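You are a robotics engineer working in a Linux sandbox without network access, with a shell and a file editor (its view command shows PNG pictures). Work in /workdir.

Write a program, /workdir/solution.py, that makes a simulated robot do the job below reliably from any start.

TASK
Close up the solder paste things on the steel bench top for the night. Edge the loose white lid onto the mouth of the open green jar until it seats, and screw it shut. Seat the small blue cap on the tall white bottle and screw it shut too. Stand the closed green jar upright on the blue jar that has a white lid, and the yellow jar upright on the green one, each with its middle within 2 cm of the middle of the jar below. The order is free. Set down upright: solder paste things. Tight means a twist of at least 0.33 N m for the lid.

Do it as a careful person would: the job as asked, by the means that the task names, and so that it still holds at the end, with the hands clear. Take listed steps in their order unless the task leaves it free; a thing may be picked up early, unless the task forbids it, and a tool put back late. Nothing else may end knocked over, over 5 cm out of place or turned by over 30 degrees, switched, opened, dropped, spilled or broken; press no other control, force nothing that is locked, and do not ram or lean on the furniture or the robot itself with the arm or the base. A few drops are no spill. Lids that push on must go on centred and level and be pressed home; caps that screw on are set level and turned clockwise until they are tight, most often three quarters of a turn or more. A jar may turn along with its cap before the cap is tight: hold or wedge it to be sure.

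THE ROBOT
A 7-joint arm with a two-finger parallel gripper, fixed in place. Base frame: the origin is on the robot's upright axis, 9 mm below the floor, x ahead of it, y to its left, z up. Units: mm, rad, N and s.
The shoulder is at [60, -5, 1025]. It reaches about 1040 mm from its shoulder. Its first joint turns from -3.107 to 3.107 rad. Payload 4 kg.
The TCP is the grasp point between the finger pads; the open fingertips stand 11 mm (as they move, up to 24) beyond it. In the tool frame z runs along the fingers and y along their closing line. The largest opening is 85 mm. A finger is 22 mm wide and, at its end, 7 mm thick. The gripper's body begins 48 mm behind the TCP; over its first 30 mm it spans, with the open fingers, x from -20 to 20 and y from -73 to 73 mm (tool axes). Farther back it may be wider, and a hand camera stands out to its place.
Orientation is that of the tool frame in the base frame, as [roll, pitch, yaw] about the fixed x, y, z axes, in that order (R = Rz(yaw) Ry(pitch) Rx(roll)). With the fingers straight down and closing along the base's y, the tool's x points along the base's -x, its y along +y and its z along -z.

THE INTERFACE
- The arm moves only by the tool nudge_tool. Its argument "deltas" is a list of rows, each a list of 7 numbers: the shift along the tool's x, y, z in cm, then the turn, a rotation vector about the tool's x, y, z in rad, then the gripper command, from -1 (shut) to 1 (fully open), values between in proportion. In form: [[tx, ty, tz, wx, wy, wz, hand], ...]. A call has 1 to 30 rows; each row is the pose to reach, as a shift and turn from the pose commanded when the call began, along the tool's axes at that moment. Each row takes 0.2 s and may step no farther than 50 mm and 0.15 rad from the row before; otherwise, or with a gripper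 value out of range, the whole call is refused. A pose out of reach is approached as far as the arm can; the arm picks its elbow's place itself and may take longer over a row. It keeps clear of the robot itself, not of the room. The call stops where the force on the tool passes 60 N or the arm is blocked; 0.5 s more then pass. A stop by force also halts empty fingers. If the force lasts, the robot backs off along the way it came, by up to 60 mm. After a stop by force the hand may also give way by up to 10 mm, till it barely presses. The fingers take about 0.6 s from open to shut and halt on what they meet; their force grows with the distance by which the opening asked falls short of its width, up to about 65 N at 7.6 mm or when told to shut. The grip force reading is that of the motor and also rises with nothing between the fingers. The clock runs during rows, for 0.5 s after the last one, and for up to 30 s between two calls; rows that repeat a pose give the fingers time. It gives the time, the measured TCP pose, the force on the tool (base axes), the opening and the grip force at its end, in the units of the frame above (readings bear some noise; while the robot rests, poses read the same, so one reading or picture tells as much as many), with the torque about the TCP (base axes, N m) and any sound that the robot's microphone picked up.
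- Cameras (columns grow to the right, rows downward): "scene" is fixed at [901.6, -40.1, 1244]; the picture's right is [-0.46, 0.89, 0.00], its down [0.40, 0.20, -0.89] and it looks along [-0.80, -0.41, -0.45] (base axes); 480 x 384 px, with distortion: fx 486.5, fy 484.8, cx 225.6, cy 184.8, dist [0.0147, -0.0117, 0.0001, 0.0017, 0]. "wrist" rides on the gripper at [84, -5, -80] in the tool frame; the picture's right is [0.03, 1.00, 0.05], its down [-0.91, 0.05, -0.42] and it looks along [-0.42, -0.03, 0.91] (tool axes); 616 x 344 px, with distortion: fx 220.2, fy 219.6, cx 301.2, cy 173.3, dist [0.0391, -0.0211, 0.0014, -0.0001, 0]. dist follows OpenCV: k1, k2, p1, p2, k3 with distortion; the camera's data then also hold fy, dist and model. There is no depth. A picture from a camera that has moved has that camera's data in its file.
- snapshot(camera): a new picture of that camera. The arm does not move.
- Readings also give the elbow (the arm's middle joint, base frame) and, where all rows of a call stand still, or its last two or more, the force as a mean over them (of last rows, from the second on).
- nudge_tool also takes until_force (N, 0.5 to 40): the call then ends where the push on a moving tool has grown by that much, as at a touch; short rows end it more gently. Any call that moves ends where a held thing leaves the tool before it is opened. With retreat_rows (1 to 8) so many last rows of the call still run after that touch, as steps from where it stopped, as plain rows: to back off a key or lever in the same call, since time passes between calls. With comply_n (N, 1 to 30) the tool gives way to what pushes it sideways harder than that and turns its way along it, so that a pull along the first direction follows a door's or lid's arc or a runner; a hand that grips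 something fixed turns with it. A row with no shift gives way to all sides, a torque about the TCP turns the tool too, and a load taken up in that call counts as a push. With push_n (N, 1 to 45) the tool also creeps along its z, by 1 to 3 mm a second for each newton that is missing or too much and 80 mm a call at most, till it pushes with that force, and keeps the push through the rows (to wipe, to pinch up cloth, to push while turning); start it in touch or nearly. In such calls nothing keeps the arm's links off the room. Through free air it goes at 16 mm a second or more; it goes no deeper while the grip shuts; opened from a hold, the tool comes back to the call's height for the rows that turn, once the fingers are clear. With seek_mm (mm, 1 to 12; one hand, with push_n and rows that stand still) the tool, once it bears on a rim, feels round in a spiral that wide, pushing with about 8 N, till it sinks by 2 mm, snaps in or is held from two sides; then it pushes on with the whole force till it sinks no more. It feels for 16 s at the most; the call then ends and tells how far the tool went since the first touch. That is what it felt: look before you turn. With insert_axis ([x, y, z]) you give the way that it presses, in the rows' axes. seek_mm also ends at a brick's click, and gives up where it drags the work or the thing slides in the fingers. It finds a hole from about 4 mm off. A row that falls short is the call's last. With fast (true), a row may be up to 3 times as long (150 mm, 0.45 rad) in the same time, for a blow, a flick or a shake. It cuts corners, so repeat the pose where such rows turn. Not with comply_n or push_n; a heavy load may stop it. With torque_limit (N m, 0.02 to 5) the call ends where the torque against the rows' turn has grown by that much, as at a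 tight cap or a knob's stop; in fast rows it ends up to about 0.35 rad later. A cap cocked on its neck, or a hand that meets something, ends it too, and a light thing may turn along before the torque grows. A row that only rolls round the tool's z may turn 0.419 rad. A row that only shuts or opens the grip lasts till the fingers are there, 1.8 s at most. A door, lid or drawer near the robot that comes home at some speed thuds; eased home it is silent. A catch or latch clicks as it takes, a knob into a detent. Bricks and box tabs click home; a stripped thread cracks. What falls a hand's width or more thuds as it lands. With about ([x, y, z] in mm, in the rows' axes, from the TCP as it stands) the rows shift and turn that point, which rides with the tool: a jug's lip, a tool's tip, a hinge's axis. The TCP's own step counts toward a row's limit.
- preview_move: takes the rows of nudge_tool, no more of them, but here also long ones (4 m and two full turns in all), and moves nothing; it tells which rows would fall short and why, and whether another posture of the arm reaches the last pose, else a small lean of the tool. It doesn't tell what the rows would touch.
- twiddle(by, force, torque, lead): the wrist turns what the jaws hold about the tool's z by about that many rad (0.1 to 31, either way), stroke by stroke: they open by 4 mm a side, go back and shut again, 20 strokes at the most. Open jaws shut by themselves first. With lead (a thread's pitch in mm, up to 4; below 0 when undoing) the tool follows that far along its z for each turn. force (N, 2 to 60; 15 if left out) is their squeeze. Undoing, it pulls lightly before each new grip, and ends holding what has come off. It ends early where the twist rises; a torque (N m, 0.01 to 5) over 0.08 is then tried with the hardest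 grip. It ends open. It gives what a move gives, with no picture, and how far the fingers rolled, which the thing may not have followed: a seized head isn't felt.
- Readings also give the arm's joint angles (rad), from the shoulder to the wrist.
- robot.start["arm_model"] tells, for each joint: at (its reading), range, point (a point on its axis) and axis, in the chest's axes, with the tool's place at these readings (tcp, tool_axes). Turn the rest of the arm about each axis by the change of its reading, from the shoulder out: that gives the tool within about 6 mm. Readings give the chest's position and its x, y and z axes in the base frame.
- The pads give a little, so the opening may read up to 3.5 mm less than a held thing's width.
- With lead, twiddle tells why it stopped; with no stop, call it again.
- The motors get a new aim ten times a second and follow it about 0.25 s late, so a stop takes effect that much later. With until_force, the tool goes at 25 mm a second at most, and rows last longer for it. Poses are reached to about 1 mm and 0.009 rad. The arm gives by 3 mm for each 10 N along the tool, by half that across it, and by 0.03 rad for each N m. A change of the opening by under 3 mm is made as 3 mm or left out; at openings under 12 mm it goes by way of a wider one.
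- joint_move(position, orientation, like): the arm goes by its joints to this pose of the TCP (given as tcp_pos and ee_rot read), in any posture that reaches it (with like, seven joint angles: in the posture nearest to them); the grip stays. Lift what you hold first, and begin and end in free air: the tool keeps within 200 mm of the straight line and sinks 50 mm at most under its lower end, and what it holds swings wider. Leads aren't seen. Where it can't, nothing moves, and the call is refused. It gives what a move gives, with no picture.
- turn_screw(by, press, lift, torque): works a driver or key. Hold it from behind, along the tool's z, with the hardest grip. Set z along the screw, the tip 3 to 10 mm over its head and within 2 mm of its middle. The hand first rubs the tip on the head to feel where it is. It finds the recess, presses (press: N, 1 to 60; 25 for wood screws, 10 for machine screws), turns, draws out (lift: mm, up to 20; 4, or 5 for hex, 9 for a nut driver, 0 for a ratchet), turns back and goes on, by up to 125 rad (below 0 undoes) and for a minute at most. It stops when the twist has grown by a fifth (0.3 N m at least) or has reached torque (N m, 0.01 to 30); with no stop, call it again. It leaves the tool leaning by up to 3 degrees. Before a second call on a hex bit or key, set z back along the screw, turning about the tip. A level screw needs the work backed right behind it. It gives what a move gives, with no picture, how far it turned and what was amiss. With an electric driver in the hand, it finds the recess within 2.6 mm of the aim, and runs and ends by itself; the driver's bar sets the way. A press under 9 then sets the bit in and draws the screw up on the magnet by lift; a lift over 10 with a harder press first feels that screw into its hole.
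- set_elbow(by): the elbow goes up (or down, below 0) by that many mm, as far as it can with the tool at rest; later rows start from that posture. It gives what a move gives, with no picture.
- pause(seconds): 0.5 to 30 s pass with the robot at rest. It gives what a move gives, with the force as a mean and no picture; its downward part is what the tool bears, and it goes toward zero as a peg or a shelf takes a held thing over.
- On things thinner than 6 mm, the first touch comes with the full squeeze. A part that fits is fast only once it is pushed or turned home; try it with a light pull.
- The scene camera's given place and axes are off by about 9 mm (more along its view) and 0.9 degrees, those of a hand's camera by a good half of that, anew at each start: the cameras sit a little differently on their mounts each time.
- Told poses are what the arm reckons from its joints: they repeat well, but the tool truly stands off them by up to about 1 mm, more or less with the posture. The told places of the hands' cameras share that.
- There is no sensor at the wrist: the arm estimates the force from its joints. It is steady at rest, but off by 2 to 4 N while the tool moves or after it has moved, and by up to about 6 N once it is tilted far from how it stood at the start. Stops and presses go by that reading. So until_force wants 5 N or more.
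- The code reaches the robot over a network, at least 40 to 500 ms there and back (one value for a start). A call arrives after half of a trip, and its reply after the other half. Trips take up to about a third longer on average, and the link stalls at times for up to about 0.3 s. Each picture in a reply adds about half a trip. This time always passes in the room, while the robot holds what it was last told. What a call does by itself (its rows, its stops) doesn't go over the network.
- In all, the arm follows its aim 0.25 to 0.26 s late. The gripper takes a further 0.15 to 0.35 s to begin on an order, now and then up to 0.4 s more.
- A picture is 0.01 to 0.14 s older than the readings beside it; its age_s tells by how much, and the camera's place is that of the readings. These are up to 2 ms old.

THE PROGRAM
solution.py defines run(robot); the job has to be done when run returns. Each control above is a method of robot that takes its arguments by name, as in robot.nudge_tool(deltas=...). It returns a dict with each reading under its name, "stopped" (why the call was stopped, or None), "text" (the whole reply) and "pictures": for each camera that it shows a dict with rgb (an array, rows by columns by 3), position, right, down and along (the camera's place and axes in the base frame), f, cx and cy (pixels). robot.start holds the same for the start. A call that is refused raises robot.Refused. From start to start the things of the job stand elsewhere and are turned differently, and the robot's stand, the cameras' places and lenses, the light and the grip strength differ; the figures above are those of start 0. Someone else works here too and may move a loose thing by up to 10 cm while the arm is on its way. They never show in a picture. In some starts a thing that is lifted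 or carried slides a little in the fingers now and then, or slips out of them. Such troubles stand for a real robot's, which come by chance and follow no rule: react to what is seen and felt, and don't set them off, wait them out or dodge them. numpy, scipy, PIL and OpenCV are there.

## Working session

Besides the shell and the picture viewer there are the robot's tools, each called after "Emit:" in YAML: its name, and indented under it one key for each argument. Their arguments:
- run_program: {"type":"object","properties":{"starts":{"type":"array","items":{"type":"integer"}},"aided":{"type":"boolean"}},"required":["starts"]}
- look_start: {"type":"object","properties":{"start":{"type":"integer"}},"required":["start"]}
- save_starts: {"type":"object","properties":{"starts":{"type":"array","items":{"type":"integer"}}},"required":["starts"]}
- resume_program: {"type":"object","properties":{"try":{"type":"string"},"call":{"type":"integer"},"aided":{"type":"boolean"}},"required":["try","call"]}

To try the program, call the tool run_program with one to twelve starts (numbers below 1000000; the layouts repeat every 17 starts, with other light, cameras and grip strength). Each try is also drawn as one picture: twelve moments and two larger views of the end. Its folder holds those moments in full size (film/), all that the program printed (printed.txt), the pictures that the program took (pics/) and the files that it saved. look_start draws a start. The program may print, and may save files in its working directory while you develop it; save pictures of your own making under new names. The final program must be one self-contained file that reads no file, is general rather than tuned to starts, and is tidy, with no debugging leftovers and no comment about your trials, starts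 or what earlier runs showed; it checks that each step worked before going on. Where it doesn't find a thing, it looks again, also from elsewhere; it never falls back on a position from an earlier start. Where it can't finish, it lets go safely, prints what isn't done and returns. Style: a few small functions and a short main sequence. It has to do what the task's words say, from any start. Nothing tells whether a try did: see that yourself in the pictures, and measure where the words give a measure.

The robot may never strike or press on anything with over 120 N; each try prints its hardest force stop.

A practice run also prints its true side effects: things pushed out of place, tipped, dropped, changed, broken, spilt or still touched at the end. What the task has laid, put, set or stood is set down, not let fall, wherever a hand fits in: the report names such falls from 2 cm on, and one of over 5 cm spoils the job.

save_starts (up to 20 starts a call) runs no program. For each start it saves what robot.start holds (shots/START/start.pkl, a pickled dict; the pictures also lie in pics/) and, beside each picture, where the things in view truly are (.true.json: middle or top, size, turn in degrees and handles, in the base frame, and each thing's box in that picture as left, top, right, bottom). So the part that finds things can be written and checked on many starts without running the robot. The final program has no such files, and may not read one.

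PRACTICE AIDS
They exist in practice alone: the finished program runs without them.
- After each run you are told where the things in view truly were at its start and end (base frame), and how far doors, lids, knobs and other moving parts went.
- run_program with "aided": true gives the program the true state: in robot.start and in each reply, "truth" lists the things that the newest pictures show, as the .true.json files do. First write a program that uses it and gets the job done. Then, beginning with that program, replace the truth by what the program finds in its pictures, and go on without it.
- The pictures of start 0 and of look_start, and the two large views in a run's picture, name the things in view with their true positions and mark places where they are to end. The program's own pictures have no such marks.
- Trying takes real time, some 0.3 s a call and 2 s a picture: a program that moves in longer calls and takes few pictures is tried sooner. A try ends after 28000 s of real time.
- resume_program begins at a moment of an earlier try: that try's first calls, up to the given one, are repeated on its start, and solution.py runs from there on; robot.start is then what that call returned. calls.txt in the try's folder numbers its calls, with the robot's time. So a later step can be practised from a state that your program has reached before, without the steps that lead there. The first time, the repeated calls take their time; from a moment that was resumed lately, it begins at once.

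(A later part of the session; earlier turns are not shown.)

View /workdir/pics/ov0.png

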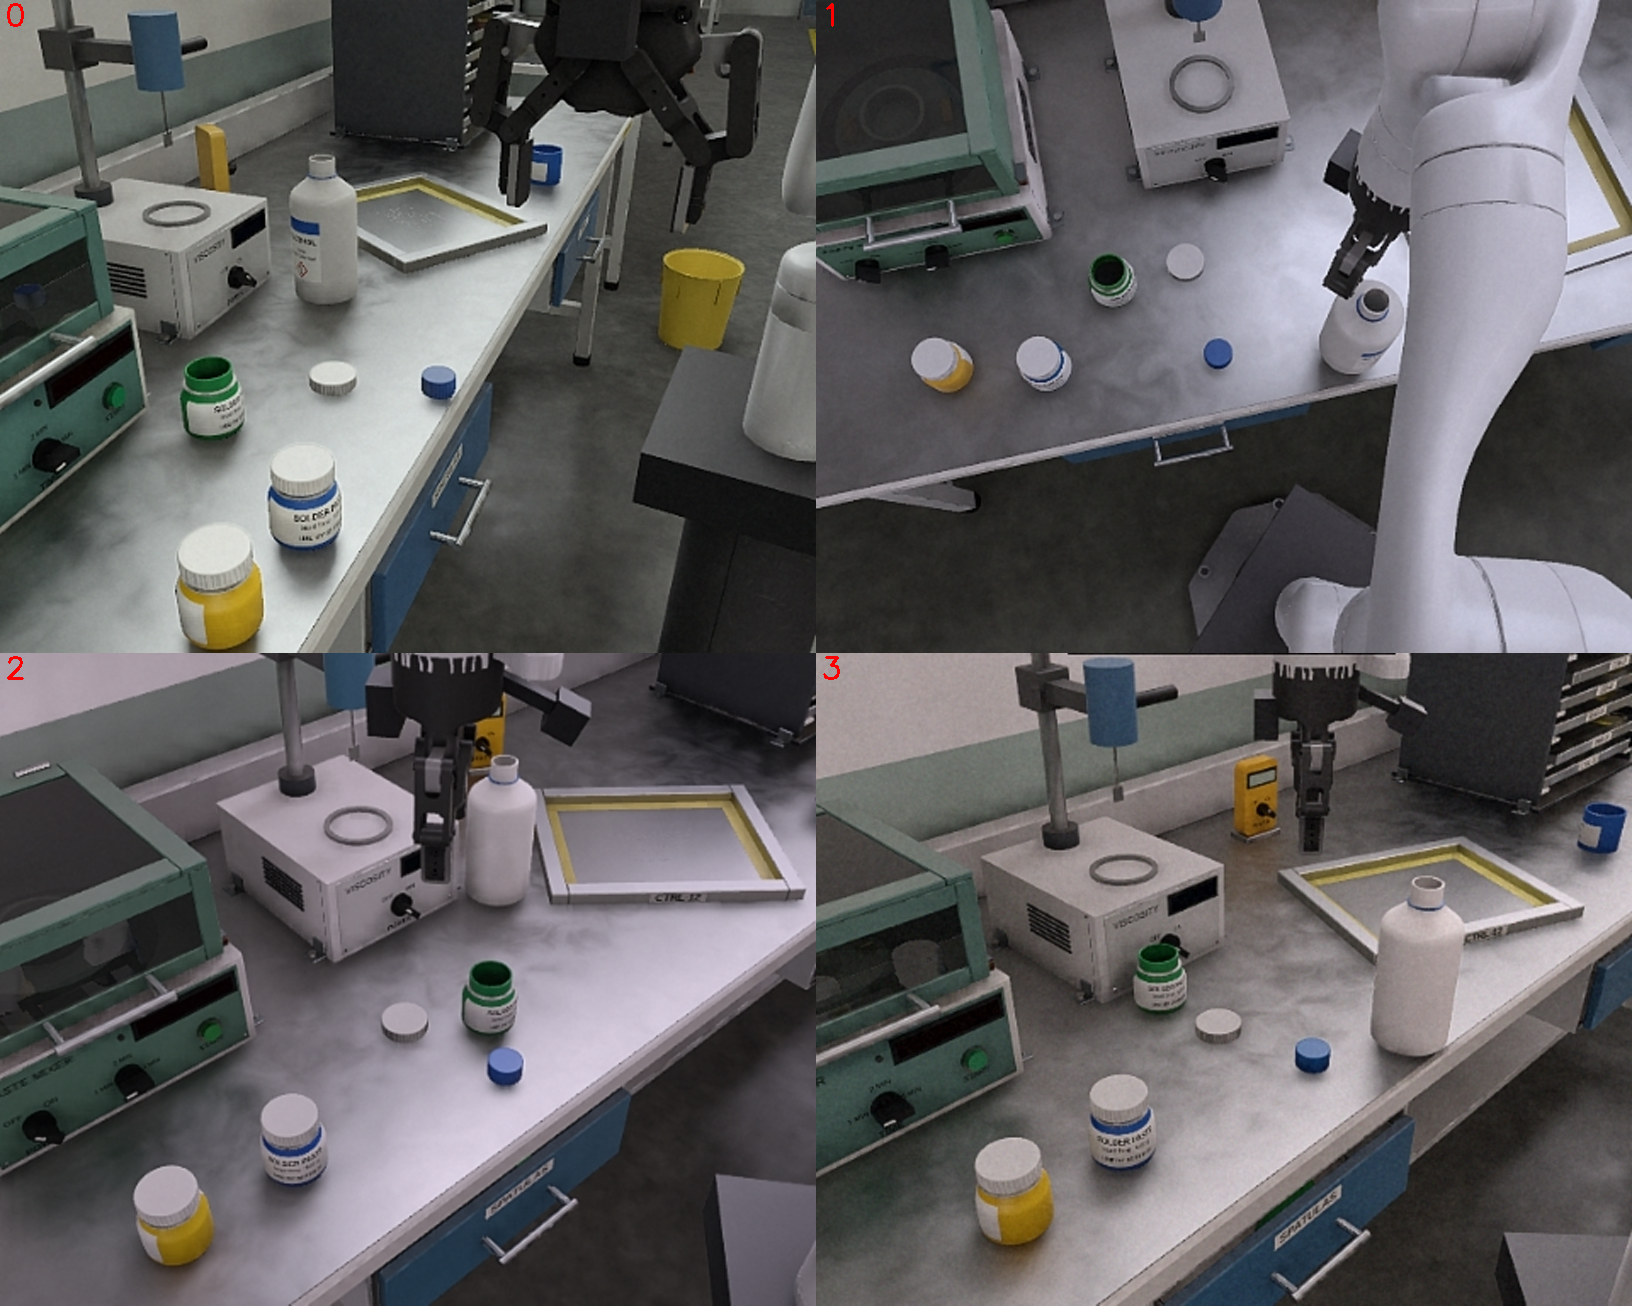

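View /workdir/pics/ov4.png

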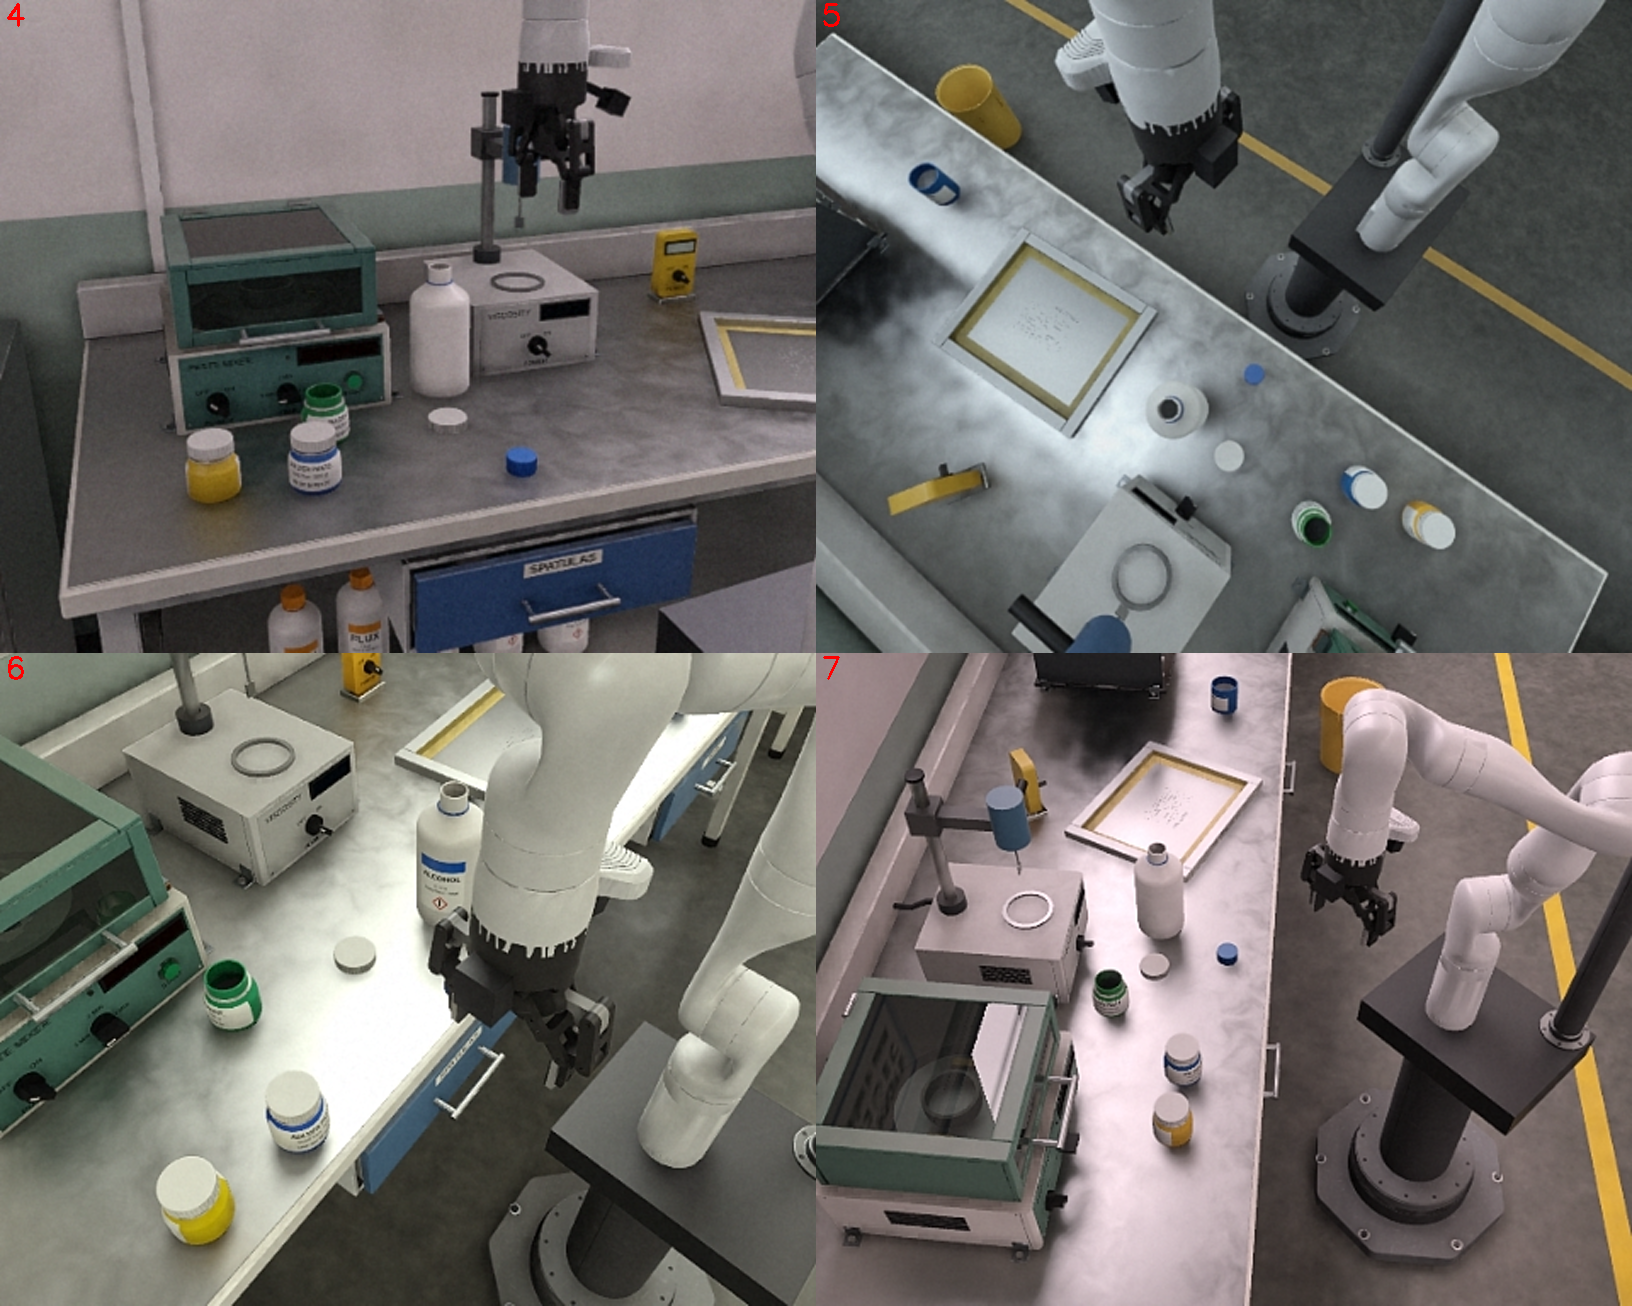

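View /workdir/pics/ov8.png

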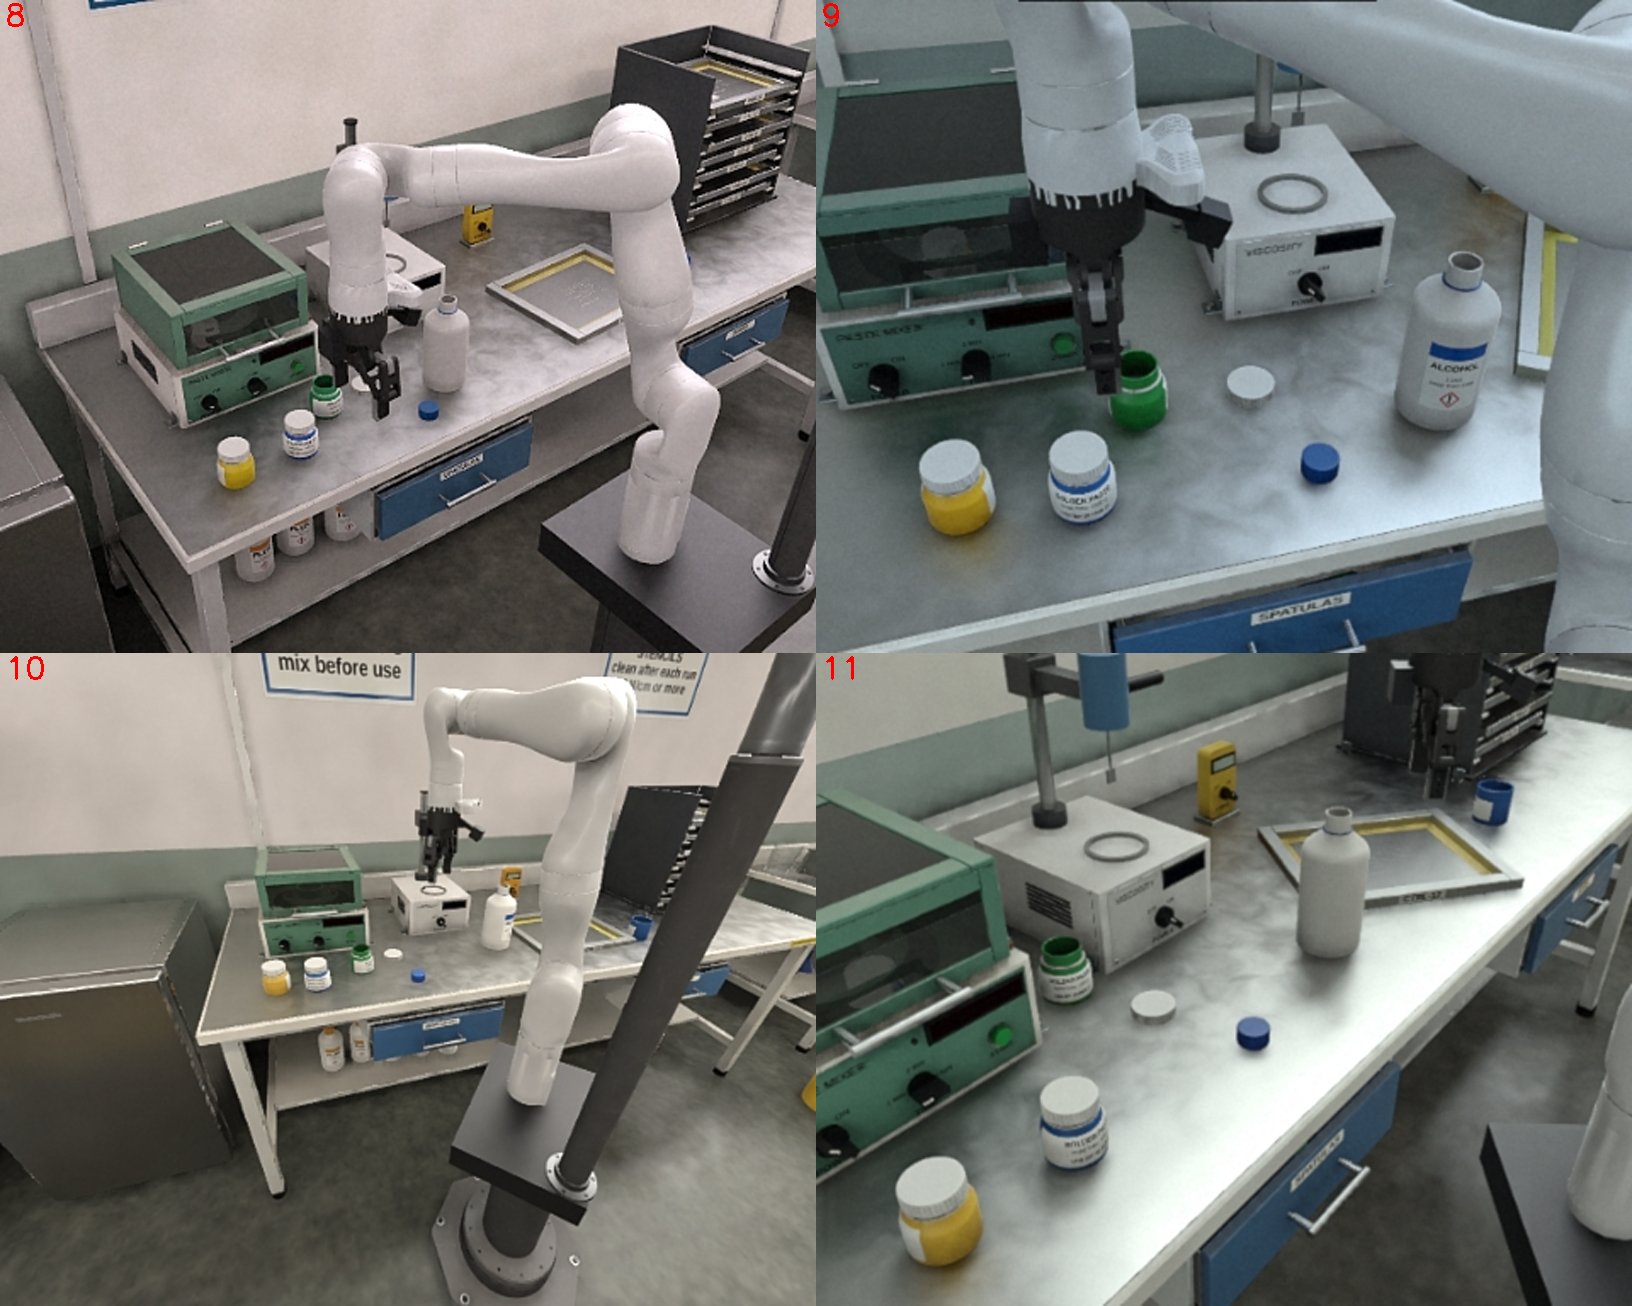

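View /workdir/pics/ov16.png

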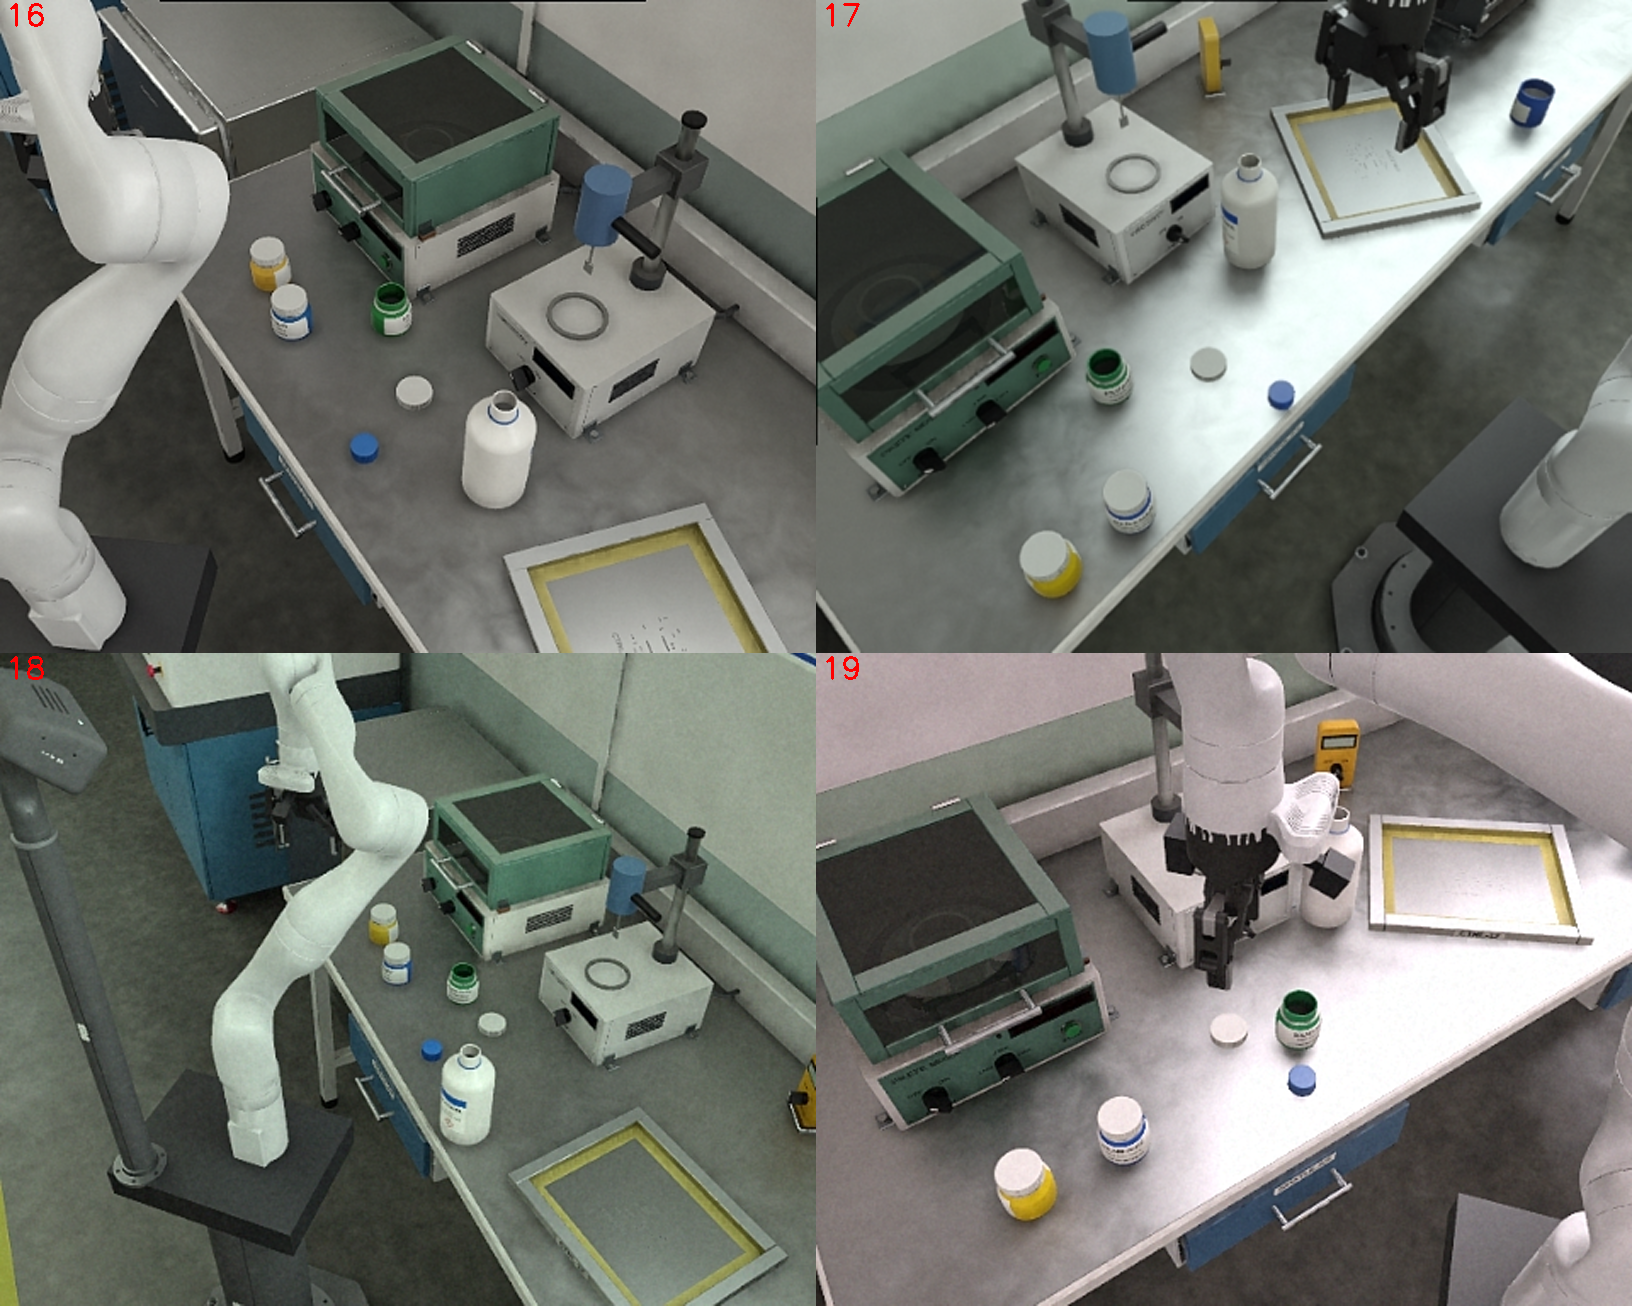

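Emit:
save_starts:
  starts: [20,21,22,23,24,25,26,27,28,29,30,31,32,33,34,35,36,37,38,39]

```text
shots/20: start.pkl, pics/000_scene.true.json, pics/000_wrist.true.json
shots/21: start.pkl, pics/000_scene.true.json, pics/000_wrist.true.json
shots/22: start.pkl, pics/000_scene.true.json, pics/000_wrist.true.json
shots/23: start.pkl, pics/000_scene.true.json, pics/000_wrist.true.json
shots/24: start.pkl, pics/000_scene.true.json, pics/000_wrist.true.json
shots/25: start.pkl, pics/000_scene.true.json, pics/000_wrist.true.json
shots/26: start.pkl, pics/000_scene.true.json, pics/000_wrist.true.json
shots/27: start.pkl, pics/000_scene.true.json, pics/000_wrist.true.json
shots/28: start.pkl, pics/000_scene.true.json, pics/000_wrist.true.json
shots/29: start.pkl, pics/000_scene.true.json, pics/000_wrist.true.json
shots/30: start.pkl, pics/000_scene.true.json, pics/000_wrist.true.json
shots/31: start.pkl, pics/000_scene.true.json, pics/000_wrist.true.json
shots/32: start.pkl, pics/000_scene.true.json, pics/000_wrist.true.json
shots/33: start.pkl, pics/000_scene.true.json, pics/000_wrist.true.json
shots/34: start.pkl, pics/000_scene.true.json, pics/000_wrist.true.json
shots/35: start.pkl, pics/000_scene.true.json, pics/000_wrist.true.json
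shots/36: start.pkl, pics/000_scene.true.json, pics/000_wrist.true.json
shots/37: start.pkl, pics/000_scene.true.json, pics/000_wrist.true.json
shots/38: start.pkl, pics/000_scene.true.json, pics/000_wrist.true.json
shots/39: start.pkl, pics/000_scene.true.json, pics/000_wrist.true.json
```

Emit:
save_starts:
  starts: [40,41,42,43,44,45,46,47,48,49,50,51,52,53,54,55,56,57,58,59]

```text
shots/40: start.pkl, pics/000_scene.true.json, pics/000_wrist.true.json
shots/41: start.pkl, pics/000_scene.true.json, pics/000_wrist.true.json
shots/42: start.pkl, pics/000_scene.true.json, pics/000_wrist.true.json
shots/43: start.pkl, pics/000_scene.true.json, pics/000_wrist.true.json
shots/44: start.pkl, pics/000_scene.true.json, pics/000_wrist.true.json
shots/45: start.pkl, pics/000_scene.true.json, pics/000_wrist.true.json
shots/46: start.pkl, pics/000_scene.true.json, pics/000_wrist.true.json
shots/47: start.pkl, pics/000_scene.true.json, pics/000_wrist.true.json
shots/48: start.pkl, pics/000_scene.true.json, pics/000_wrist.true.json
shots/49: start.pkl, pics/000_scene.true.json, pics/000_wrist.true.json
shots/50: start.pkl, pics/000_scene.true.json, pics/000_wrist.true.json
shots/51: start.pkl, pics/000_scene.true.json, pics/000_wrist.true.json
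shots/52: start.pkl, pics/000_scene.true.json, pics/000_wrist.true.json
shots/53: start.pkl, pics/000_scene.true.json, pics/000_wrist.true.json
shots/54: start.pkl, pics/000_scene.true.json, pics/000_wrist.true.json
shots/55: start.pkl, pics/000_scene.true.json, pics/000_wrist.true.json
shots/56: start.pkl, pics/000_scene.true.json, pics/000_wrist.true.json
shots/57: start.pkl, pics/000_scene.true.json, pics/000_wrist.true.json
shots/58: start.pkl, pics/000_scene.true.json, pics/000_wrist.true.json
shots/59: start.pkl, pics/000_scene.true.json, pics/000_wrist.true.json
```

Emit:
save_starts:
  starts: [60,61,62,63,64,65,66,67,68,69,70,71,72,73,74,75,76,77,78,79]

```text
shots/60: start.pkl, pics/000_scene.true.json, pics/000_wrist.true.json
shots/61: start.pkl, pics/000_scene.true.json, pics/000_wrist.true.json
shots/62: start.pkl, pics/000_scene.true.json, pics/000_wrist.true.json
shots/63: start.pkl, pics/000_scene.true.json, pics/000_wrist.true.json
shots/64: start.pkl, pics/000_scene.true.json, pics/000_wrist.true.json
shots/65: start.pkl, pics/000_scene.true.json, pics/000_wrist.true.json
shots/66: start.pkl, pics/000_scene.true.json, pics/000_wrist.true.json
shots/67: start.pkl, pics/000_scene.true.json, pics/000_wrist.true.json
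shots/68: start.pkl, pics/000_scene.true.json, pics/000_wrist.true.json
shots/69: start.pkl, pics/000_scene.true.json, pics/000_wrist.true.json
shots/70: start.pkl, pics/000_scene.true.json, pics/000_wrist.true.json
shots/71: start.pkl, pics/000_scene.true.json, pics/000_wrist.true.json
shots/72: start.pkl, pics/000_scene.true.json, pics/000_wrist.true.json
shots/73: start.pkl, pics/000_scene.true.json, pics/000_wrist.true.json
shots/74: start.pkl, pics/000_scene.true.json, pics/000_wrist.true.json
shots/75: start.pkl, pics/000_scene.true.json, pics/000_wrist.true.json
shots/76: start.pkl, pics/000_scene.true.json, pics/000_wrist.true.json
shots/77: start.pkl, pics/000_scene.true.json, pics/000_wrist.true.json
shots/78: start.pkl, pics/000_scene.true.json, pics/000_wrist.true.json
shots/79: start.pkl, pics/000_scene.true.json, pics/000_wrist.true.json
```

```bash
cd /workdir; cat > lay.py <<'E'
import pickle,json,numpy as np,glob,os
from scipy.spatial.transform import Rotation as Ro
L={}
for s in sorted(int(x) for x in os.listdir('shots')):
    l=L.setdefault(s%17,{})
    for c in('scene','wrist'):
        T=json.load(open(f'shots/{s}/pics/000_{c}.true.json'))['things']
        for n,t in zip(['green','bottle','blue','yellow'],T[:4]): l[n]=t
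        for t in T[4:]:
            if t['name']=='lid':
                if t['foot_top_z'][0]<T[0]['foot_top_z'][0]+5: l['cap' if t['size'][2]>18 else 'lid']=t
            else: l[t['name']]=t
pickle.dump(L,open('layouts.pkl','wb'))
for k in range(17): print(k,[n for n in L[k] if n not in('green','bottle','blue','yellow')], [L[k][n]['tilt'] for n in ('lid','cap') if n in L[k]])
for s in range(0,80,2):
    d=pickle.load(open(f'shots/{s}/start.pkl','rb'))
    R=Ro.from_euler('xyz',d['ee_rot']).as_matrix(); w=d['pictures']['wrist']; sc=d['pictures']['scene']
    print(s,(R.T@(w['position']-d['tcp_pos'])).round(),(R.T@w['along']).round(2),(R.T@w['right']).round(2),w['f'],w['rgb'].shape[:2],w['model'],w['dist'][:2],'|',sc['f'],sc['rgb'].shape[:2],sc['model'],sc['dist'][:2])
E
python3 lay.py
```

```text
0 ['cap', 'viscometer spindle', 'lid', 'viscometer head', 'viscometer power switch'] [0, 0]
1 ['cap', 'viscometer spindle', 'viscometer head', 'lid', 'paste mixer start button', 'paste mixer lid', 'viscometer power switch', 'paste mixer time dial'] [0, 0]
2 ['cap', 'lid', 'paste mixer start button', 'viscometer spindle', 'viscometer head', 'viscometer power switch'] [0, 0]
3 ['cap', 'lid', 'viscometer spindle', 'viscometer power switch', 'viscometer head', 'paste mixer start button'] [0, 0]
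4 ['cap', 'viscometer spindle', 'lid', 'viscometer head', 'viscometer power switch', 'paste mixer start button', 'paste mixer lid', 'paste mixer time dial'] [0, 0]
5 ['cap', 'lid', 'viscometer spindle', 'viscometer power switch', 'viscometer head', 'paste stencil'] [0, 0]
6 ['cap', 'lid', 'viscometer spindle', 'paste mixer start button'] [0, 0]
7 ['cap', 'lid', 'viscometer spindle', 'viscometer power switch', 'viscometer head'] [0, 0]
8 ['cap', 'viscometer spindle', 'viscometer power switch', 'viscometer head'] [0]
9 ['cap', 'paste mixer start button', 'paste mixer time dial', 'lid', 'viscometer spindle', 'viscometer power switch', 'viscometer head'] [0, 0]
10 ['cap', 'lid', 'paste mixer start button', 'viscometer spindle', 'viscometer power switch'] [0, 0]
11 ['cap', 'viscometer power switch', 'viscometer spindle', 'lid', 'viscometer head'] [0, 0]
12 ['cap', 'lid', 'viscometer power switch', 'viscometer spindle', 'paste mixer start button'] [0, 0]
13 ['cap', 'lid', 'paste mixer start button'] [0, 0]
14 ['cap', 'lid', 'viscometer power switch', 'viscometer spindle', 'viscometer head'] [0, 0]
15 ['cap', 'lid', 'paste mixer start button', 'viscometer spindle', 'viscometer power switch', 'viscometer head'] [0, 0]
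16 ['viscometer spindle', 'viscometer head', 'cap', 'lid'] [0, 0]
0 [ 83.  -5. -79.] [-0.42 -0.03  0.91] [0.03 1.   0.05] 220.2 (344, 616) radial [ 0.0391 -0.0211] | 486.5 (384, 480) radial [ 0.0147 -0.0117]
2 [ 82.   0. -75.] [-0.41  0.02  0.91] [0.04 1.   0.  ] 230.7 (344, 616) radial [ 0.0342 -0.0225] | 523.4 (384, 480) radial [0.0145 0.0035]
4 [ 78.   2. -75.] [-0.35  0.03  0.94] [-0.01  1.   -0.03] 180.2 (344, 616) radial [ 0.0308 -0.0103] | 523.4 (384, 480) radial [ 0.0447 -0.006 ]
6 [ 82.   1. -78.] [-0.42 -0.05  0.9 ] [-0.11  0.99  0.  ] 186.1 (344, 616) radial [ 0.023  -0.0092] | 428.6 (384, 480) radial [ 0.0222 -0.0063]
8 [ 81.  -6. -76.] [-0.42 -0.03  0.91] [0.05 1.   0.05] 188.7 (344, 616) radial [ 0.001  -0.0059] | 539.2 (384, 480) radial [-0.0016  0.0092]
10 [ 83.   6. -78.] [-0.4   0.04  0.91] [ 0.06  1.   -0.02] 154.9 (344, 616) radial [0.0196 0.003 ] | 213.8 (384, 480) radial [ 0.0337 -0.0189]
12 [ 78.  -4. -75.] [-0.45 -0.05  0.89] [0.03 1.   0.08] 144.1 (344, 616) radial [0.0002 0.0024] | 515.0 (384, 480) radial [ 0.012  -0.0111]
14 [ 74.  -3. -73.] [-0.35  0.    0.94] [0.03 1.   0.01] 156.8 (344, 616) radial [-0.0148  0.008 ] | 413.4 (384, 480) radial [ 0.0486 -0.0032]
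16 [ 77.  -4. -78.] [-0.37  0.02  0.93] [0.1  1.   0.01] 139.6 (344, 616) radial [ 0.0421 -0.0031] | 513.1 (384, 480) radial [ 0.0216 -0.0069]
18 [ 78.   2. -74.] [-0.38 -0.06  0.92] [-0.08  1.    0.03] 183.5 (344, 616) radial [ 0.0042 -0.0052] | 523.4 (384, 480) radial [ 0.0246 -0.0153]
20 [ 84.   3. -80.] [-0.38 -0.02  0.92] [0.05 1.   0.04] 224.7 (344, 616) radial [ 0.0482 -0.0259] | 528.6 (384, 480) radial [-0.0023  0.0065]
22 [ 80.  -4. -74.] [-0.45 -0.06  0.89] [0.   1.   0.07] 191.3 (344, 616) radial [-0.0077 -0.0047] | 223.1 (384, 480) radial [0.0157 0.0093]
24 [ 75.   5. -74.] [-0.36 -0.03  0.93] [-0.04  1.    0.01] 204.8 (344, 616) radial [ 0.0435 -0.0187] | 438.6 (384, 480) radial [ 0.0142 -0.013 ]
26 [ 83.   2. -81.] [-0.48 -0.05  0.87] [-0.11  0.99  0.  ] 208.0 (344, 616) radial [ 0.025  -0.0141] | 508.0 (384, 480) radial [ 0.0286 -0.0115]
28 [ 76.   0. -73.] [-0.36 -0.    0.93] [0.02 1.   0.01] 189.1 (344, 616) radial [ 0.0506 -0.0153] | 528.6 (384, 480) radial [-0.0084 -0.0024]
30 [ 85.   6. -79.] [-0.47 -0.03  0.88] [-0.03  1.    0.02] 192.8 (344, 616) radial [0.061  0.0097] | 437.7 (384, 480) radial [ 0.0329 -0.0043]
32 [ 78.  -0. -75.] [-0.44  0.03  0.9 ] [ 0.05  1.   -0.01] 166.5 (344, 616) radial [ 0.0415 -0.0064] | 389.8 (384, 480) radial [ 0.0636 -0.0105]
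34 [ 78.   1. -80.] [-0.37  0.05  0.93] [ 0.02  1.   -0.05] 258.5 (344, 616) radial [-0.0123 -0.018 ] | 484.0 (384, 480) radial [0.003  0.0009]
36 [ 81.   3. -74.] [-0.5   0.07  0.86] [ 0.05  1.   -0.05] 164.8 (344, 616) radial [0.0101 0.0027] | 489.4 (384, 480) radial [0.0178 0.0041]
38 [ 78.  -3. -76.] [-0.48 -0.04  0.88] [0.02 1.   0.05] 206.6 (344, 616) radial [ 0.0459 -0.0199] | 202.2 (384, 480) radial [ 0.0583 -0.0232]
40 [ 73.   4. -75.] [-0.39  0.05  0.92] [-0.07  0.99 -0.08] 163.4 (344, 616) radial [0.0162 0.0088] | 518.2 (384, 480) radial [ 0.043  -0.0163]
42 [ 77.   5. -80.] [-0.38  0.06  0.92] [-0.05  1.   -0.09] 210.2 (344, 616) radial [ 0.0169 -0.0132] | 479.5 (384, 480) radial [ 0.0276 -0.0042]
44 [ 81.  -5. -79.] [-0.48 -0.07  0.88] [-0.02  1.    0.06] 169.7 (344, 616) radial [-0.0151  0.0148] | 177.5 (384, 480) radial [ 0.0429 -0.0054]
46 [ 77.  -5. -76.] [-0.48  0.02  0.88] [0.08 1.   0.02] 149.6 (344, 616) radial [ 0.0075 -0.0003] | 488.0 (384, 480) radial [-0.0127  0.0047]
48 [ 78.   4. -78.] [-0.38 -0.    0.92] [-0.01  1.    0.  ] 206.7 (344, 616) radial [ 0.0211 -0.0133] | 455.2 (384, 480) radial [ 0.0291 -0.0112]
50 [ 77.  -1. -79.] [-0.47 -0.06  0.88] [-0.08  1.    0.02] 223.3 (344, 616) radial [ 0.0549 -0.0266] | 484.9 (384, 480) radial [0.0048 0.0028]
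52 [ 77.   6. -75.] [-0.47  0.06  0.88] [ 0.08  1.   -0.03] 171.1 (344, 616) radial [ 0.0286 -0.0086] | 188.4 (384, 480) radial [ 0.0617 -0.0121]
54 [ 78.   5. -76.] [-0.44  0.01  0.9 ] [0.05 1.   0.01] 135.3 (344, 616) radial [ 0.034  -0.0038] | 444.6 (384, 480) radial [0.0112 0.0065]
56 [ 80.  -1. -78.] [-0.4  -0.01  0.92] [0.06 1.   0.04] 151.2 (344, 616) radial [0.0342 0.0022] | 219.4 (384, 480) radial [ 0.0586 -0.0094]
58 [ 82.   1. -79.] [-0.4   0.03  0.92] [-0.    1.   -0.03] 180.5 (344, 616) radial [-0.0177  0.0188] | 434.2 (384, 480) radial [ 0.0164 -0.0037]
60 [ 80.  -4. -76.] [-0.38 -0.02  0.92] [0.04 1.   0.04] 172.8 (344, 616) radial [-0.0057  0.0149] | 539.2 (384, 480) radial [-0.0078  0.0049]
62 [ 77.   1. -74.] [-0.49  0.05  0.87] [-0.06  0.99 -0.09] 174.7 (344, 616) radial [ 0.0526 -0.0133] | 412.1 (384, 480) radial [-0.0137  0.0126]
64 [ 78.   0. -78.] [-0.38 -0.02  0.92] [-0.08  1.   -0.01] 228.4 (344, 616) radial [ 0.0608 -0.0314] | 518.2 (384, 480) radial [ 0.0397 -0.0078]
66 [ 79.   4. -79.] [-0.49 -0.03  0.87] [0.   1.   0.03] 151.7 (344, 616) radial [ 0.0616 -0.005 ] | 518.2 (384, 480) radial [0.0042 0.0049]
68 [ 74.   6. -75.] [-0.4   0.05  0.92] [ 0.05  1.   -0.03] 134.7 (344, 616) radial [ 0.0182 -0.0011] | 393.5 (384, 480) radial [-0.0142  0.0181]
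70 [ 83.  -0. -80.] [-0.37 -0.02  0.93] [0.02 1.   0.03] 194.9 (344, 616) radial [-0.0139 -0.0034] | 416.7 (384, 480) radial [ 0.041  -0.0126]
72 [ 82.   4. -78.] [-0.41  0.04  0.91] [ 0.01  1.   -0.03] 182.1 (344, 616) radial [ 0.0355 -0.0108] | 518.2 (384, 480) radial [-0.0105  0.0033]
74 [ 77.   4. -74.] [-0.45  0.06  0.89] [ 0.02  1.   -0.06] 199.4 (344, 616) radial [ 0.0079 -0.0093] | 510.9 (384, 480) radial [0.0032 0.0075]
76 [ 73.  -2. -74.] [-0.42  0.04  0.9 ] [ 0.04  1.   -0.03] 169.7 (344, 616) radial [0.0501 0.0053] | 495.1 (384, 480) radial [ 0.0151 -0.0117]
78 [ 73.   5. -74.] [-0.4   0.03  0.92] [ 0.    1.   -0.03] 202.0 (344, 616) radial [ 0.0597 -0.0209] | 523.4 (384, 480) radial [ 0.0116 -0.0013]
```

```bash
cd /workdir; cat > lay2.py <<'E'
import pickle,numpy as np
L=pickle.load(open('layouts.pkl','rb'))
np.set_printoptions(suppress=True,linewidth=200)
for k in range(17):
    l=L[k]; s=l['bottle']['size'][2]/200.; z0=l['bottle']['foot_top_z'][0]
    if 'paste mixer start button' in l:
        b=l['paste mixer start button']; v=np.array(b['axis'][:2]); v/=np.linalg.norm(v); u=np.array([v[1],-v[0]]); o=np.array(b['centre'][:2])
    elif 'viscometer power switch' in l:
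        b=l['viscometer power switch']; v=np.array(b['axis'][:2]); v/=np.linalg.norm(v); u=np.array([v[1],-v[0]]); o=np.array(b['centre'][:2])-s*(316*u+42*v)
    else:
        a=np.array(l['viscometer head']['centre'][:2]);b=np.array(l['viscometer spindle']['centre'][:2]); v=(a-b)/np.linalg.norm(a-b);u=np.array([v[1],-v[0]]);o=b-s*(316*u+134*v)
    f=lambda p:np.array([(p[:2]-o)@u/s,(p[:2]-o)@v/s]).round().astype(int)
    print(k,'s%.3f z%d z/s %.0f ang %.0f'%(s,z0,z0/s,np.degrees(np.arctan2(v[1],v[0]))),'rob',f(np.array([60,0,0.])),*[(n[0]+n[1]+str(f(np.array(l[n]['centre'])))) for n in('green','bottle','blue','yellow','lid','cap') if n in l])
    if k in(1,4):
        for n in l:
            if ' ' in n: print('     ',n,f(np.array(l[n]['centre'])),round((l[n]['centre'][2]-z0)/s),[(f(np.array(h)),round((h[2]-z0)/s)) for h in l[n].get('handles',[])+([l[n]['pivot']] if 'pivot' in l[n] else [])])
E
python3 lay2.py
```

```text
0 s0.945 z758 z/s 802 ang -85 rob [ 302 -659] gr[ 56 -79] bo[403 -45] bl[ -53 -247] ye[-172 -235] li[ 182 -162] ca[ 215 -281]
1 s0.960 z766 z/s 798 ang -44 rob [ 308 -591] gr[136 -90] bo[ 450 -246] bl[  23 -191] ye[-114 -163] li[245 -77] ca[ 263 -222]
      viscometer spindle [317 135] 245 [(array([317, 135]), 298)]
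      viscometer head [319 184] 340 [(array([381, 135]), 338)]
      paste mixer start button [0 0] 52 [(array([-1, -4]), 52)]
      paste mixer lid [-99 138] 208 [(array([-99, -18]), 141), (array([-99, 314]), 248)]
      viscometer power switch [317  43] 46 [(array([317,  35]), 46), (array([317,  54]), 46)]
      paste mixer time dial [-100   -7] 46 [(array([-99, -15]), 46), (array([-99,   5]), 46)]
2 s0.980 z766 z/s 782 ang -41 rob [ 288 -624] gr[ 286 -150] bo[483  38] bl[ -11 -175] ye[-146 -176] li[202 -95] ca[ 238 -226]
3 s1.040 z817 z/s 786 ang -43 rob [ 272 -627] gr[264   8] bo[ 421 -259] bl[  55 -173] ye[ -71 -176] li[270 -91] ca[ 301 -213]
4 s0.935 z734 z/s 785 ang -96 rob [ 308 -660] gr[-57 -63] bo[147  42] bl[ -95 -180] ye[-221 -159] li[117 -84] ca[ 168 -229]
      viscometer spindle [316 137] 245 [(array([316, 137]), 297)]
      viscometer head [319 186] 339 [(array([381, 137]), 337)]
      viscometer power switch [317  44] 46 [(array([317,  36]), 46), (array([317,  55]), 46)]
      paste mixer start button [0 0] 51 [(array([ 0, -4]), 51)]
      paste mixer lid [-100  137] 207 [(array([-99, -19]), 140), (array([-100,  314]), 248)]
      paste mixer time dial [-99  -7] 46 [(array([-100,  -15]), 46), (array([-99,   5]), 46)]
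5 s0.970 z770 z/s 794 ang -86 rob [ 308 -662] gr[119 -67] bo[427 -92] bl[  79 -174] ye[ -47 -187] li[306 -72] ca[ 357 -225]
6 s1.090 z866 z/s 794 ang -85 rob [ 266 -581] gr[ 25 -75] bo[ 334 -181] bl[ -44 -248] ye[-176 -236] li[ 182 -137] ca[ 225 -277]
7 s0.985 z786 z/s 798 ang -48 rob [ 291 -653] gr[213 -25] bo[420 -89] bl[  80 -170] ye[ -37 -165] li[303 -92] ca[ 344 -225]
8 s0.945 z742 z/s 785 ang -92 rob [ 254 -713] gr[   3 -101] bo[ 258 -156] bl[ -99 -175] ye[-236 -176] ca[ 162 -229]
9 s1.065 z843 z/s 792 ang -84 rob [ 302 -569] gr[ 71 -77] bo[ 403 -146] bl[  -5 -191] ye[-126 -173] li[204 -75] ca[ 242 -209]
10 s1.045 z835 z/s 799 ang -46 rob [ 295 -581] gr[  11 -126] bo[464 -77] bl[-119 -182] ye[-222 -169] li[115 -76] ca[ 153 -215]
11 s1.050 z830 z/s 790 ang -38 rob [ 325 -590] gr[146  65] bo[ 467 -127] bl[ -33 -153] ye[-180 -144] li[187 -51] ca[ 222 -183]
12 s1.055 z830 z/s 787 ang -49 rob [ 276 -594] gr[ 137 -133] bo[ 358 -122] bl[  -3 -174] ye[-132 -174] li[215 -73] ca[ 271 -214]
13 s1.080 z853 z/s 790 ang -84 rob [ 265 -564] gr[111  59] bo[353 -15] bl[   5 -186] ye[-125 -166] li[224 -74] ca[ 246 -216]
14 s1.080 z847 z/s 784 ang -43 rob [ 279 -583] gr[128 -57] bo[ 385 -217] bl[  24 -180] ye[-106 -175] li[232 -90] ca[ 275 -234]
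15 s1.040 z816 z/s 785 ang -41 rob [ 270 -572] gr[ 85 -33] bo[416  -5] bl[  54 -173] ye[ -94 -167] li[266 -77] ca[ 306 -235]
16 s0.955 z767 z/s 803 ang -53 rob [ 301 -644] gr[ 92 -56] bo[428 -83] bl[  15 -201] ye[-102 -184] li[ 238 -101] ca[ 288 -217]
```

```bash
cd /workdir; mkdir -p dev; cat > dev/base.py <<'E'
import pickle, time
import numpy as np
from scipy.spatial.transform import Rotation as Rot
np.set_printoptions(suppress=True, precision=2, linewidth=200)

def down(psi):
    c, s = np.cos(psi), np.sin(psi)
    return np.array([[c, s, 0], [s, -c, 0], [0, 0, -1.]])
def wrap(a): return (a + np.pi) % (2*np.pi) - np.pi

class Arm:
    def __init__(s, robot):
        s.r = robot; s.last = robot.start; s.hand = 1. if robot.start['grasp_force'] < 10 else -1.; s.truth = robot.start.get('truth'); s.pics = []
    def note(s, r, tag=''):
        s.last = r
        if r.get('truth'): s.truth = r['truth']
        print(tag, 't%.1f' % r['time_s'], r['tcp_pos'], r['ee_rot'], 'F', r['force'], 'T', r['torque'], 'w', r['grip_width'], 'g', r['grasp_force'], 'q7', r['joint angles'][6], r['stopped'], list(r.get('pictures', {})),
              [l for l in r['text'].split('\n') if l.split(':')[0] not in ('time_s','tcp_pos','ee_rot','force','torque','grip_width','grasp_force','joint angles','elbow','chest position','chest axes')])
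        return r
    @property
    def p(s): return np.array(s.last['tcp_pos'], float)
    @property
    def R(s): return Rot.from_euler('xyz', s.last['ee_rot']).as_matrix()
    @property
    def psi(s): return np.arctan2(s.R[1, 0], s.R[0, 0])
    def q7_at(s, p, turn=0.):
        az = lambda q: np.arctan2(q[1], q[0] - 60)
        return s.last['joint angles'][6] + turn - wrap(az(p) - az(s.p))
    def nudge(s, rows, tag='', **k):
        return s.note(s.r.nudge_tool(deltas=[[float(x) for x in r] for r in rows], **k), tag)
    def move(s, p, psi=None, step=45., hand=None, turn=None, tag='move', **k):
        p = np.array(p, float)
        if hand is not None: s.hand = hand
        if turn is None:
            turn = 0. if psi is None else wrap(psi - s.psi)
            q = s.q7_at(p, turn)
            if abs(q) > np.pi: turn -= 2*np.pi*np.sign(q)
        n = int(max(np.linalg.norm(p - s.p)/step, abs(turn)/.13)) + 1
        psi1 = s.psi + turn
        while n > 0:
            m = min(n, 30); p0, R0 = s.p, s.R
            rows = []
            for i in range(1, m+1):
                rows.append([*(R0.T @ (p - p0) * i/n/10), *Rot.from_matrix(R0.T @ down(psi1 - turn*(1 - i/n))).as_rotvec(), s.hand])
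            r = s.nudge(rows, tag, **k)
            if r['stopped']: break
            turn *= 1 - m/n; n -= m
        return r
    def grip(s, hand):
        s.hand = hand
        return s.nudge([[0]*6 + [hand]], 'grip')
    def snap(s, cam='wrist', tag=''):
        r = s.r.snapshot(camera=cam)
        if r.get('truth'): s.truth = r['truth']
        pic = dict(r['pictures'][cam]); pic.update(tcp=s.p, R=s.R, cam=cam, tag=tag, truth=r.get('truth'), width=s.last['grip_width'])
        s.pics.append(pic)
        return r
    def save(s): pickle.dump(s.pics, open('pics.pkl', 'wb'))
    def show(s):
        for t in s.truth:
            if 'size' in t: print('      ', t['name'], t['centre'], t['yaw'], t['tilt'], t['foot_top_z'])
def opening(w): return float(np.clip(w/42.5 - 1, -1, 1))
E
python3 - <<'E'
import pickle
L=pickle.load(open('/workdir/layouts.pkl','rb'))
D={k:{n:(l[n]['centre'][:2]+l[n]['foot_top_z']+[l[n]['size'][0]]) for n in('green','bottle','blue','yellow','lid','cap') if n in l} for k,l in L.items()}
open('/workdir/dev/base.py','a').write('LAY='+repr(D)+'''
def layout(truth):
    c=truth[1]['centre']
    return min(LAY.values(),key=lambda l:np.hypot(l['bottle'][0]-c[0],l['bottle'][1]-c[1]))
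''')
E
cat > dev/e1.py <<'E'
def run(robot):
    a = Arm(robot); print(type(a.truth), a.truth if not isinstance(a.truth, list) else '')
    L = layout(a.truth); lid, g = L['lid'], L['green']; z0 = g[2]
    psi = np.radians(200)
    t=time.time()
    a.move([*lid[:2], z0+150], psi, hand=opening(75)); print(time.time()-t)
    r=a.snap(); print(r['text'], list(r)); print(time.time()-t)
    a.move([*lid[:2], z0+50], psi); a.snap()
    a.move([*lid[:2], z0+40], psi, hand=opening(lid[4]+6))
    a.move([*lid[:2], z0+0], psi, until_force=6)
    a.move(a.p+[0,0,3.5], psi)
    a.grip(-1); a.snap(); a.show()
    h = a.p[2]-z0
    a.move([*lid[:2], z0+130], psi); a.snap(); a.show()
    a.move([*g[:2], z0+130], psi); a.snap()
    a.move([*g[:2], g[3]+h+8], psi); a.snap(); a.show()
    a.move([*g[:2], g[3]+h-20], psi, until_force=8); a.snap(); a.show()
    a.nudge([[0]*6+[-1]]*5, 'push', push_n=15); a.snap(); a.show()
    for i in range(3):
        a.nudge([[0,0,0,0,0,-.3*j,-1] for j in range(1,5)], 'ccw', push_n=10); a.snap(); a.show()
    for i in range(4):
        a.nudge([[0,0,0,0,0,.2*j,-1] for j in range(1,6)], 'cw', push_n=25, torque_limit=.3); a.snap(); a.show()
    a.snap('scene')
    a.save()
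E
cat dev/base.py dev/e1.py > solution.py
```

```text
(no output)
```

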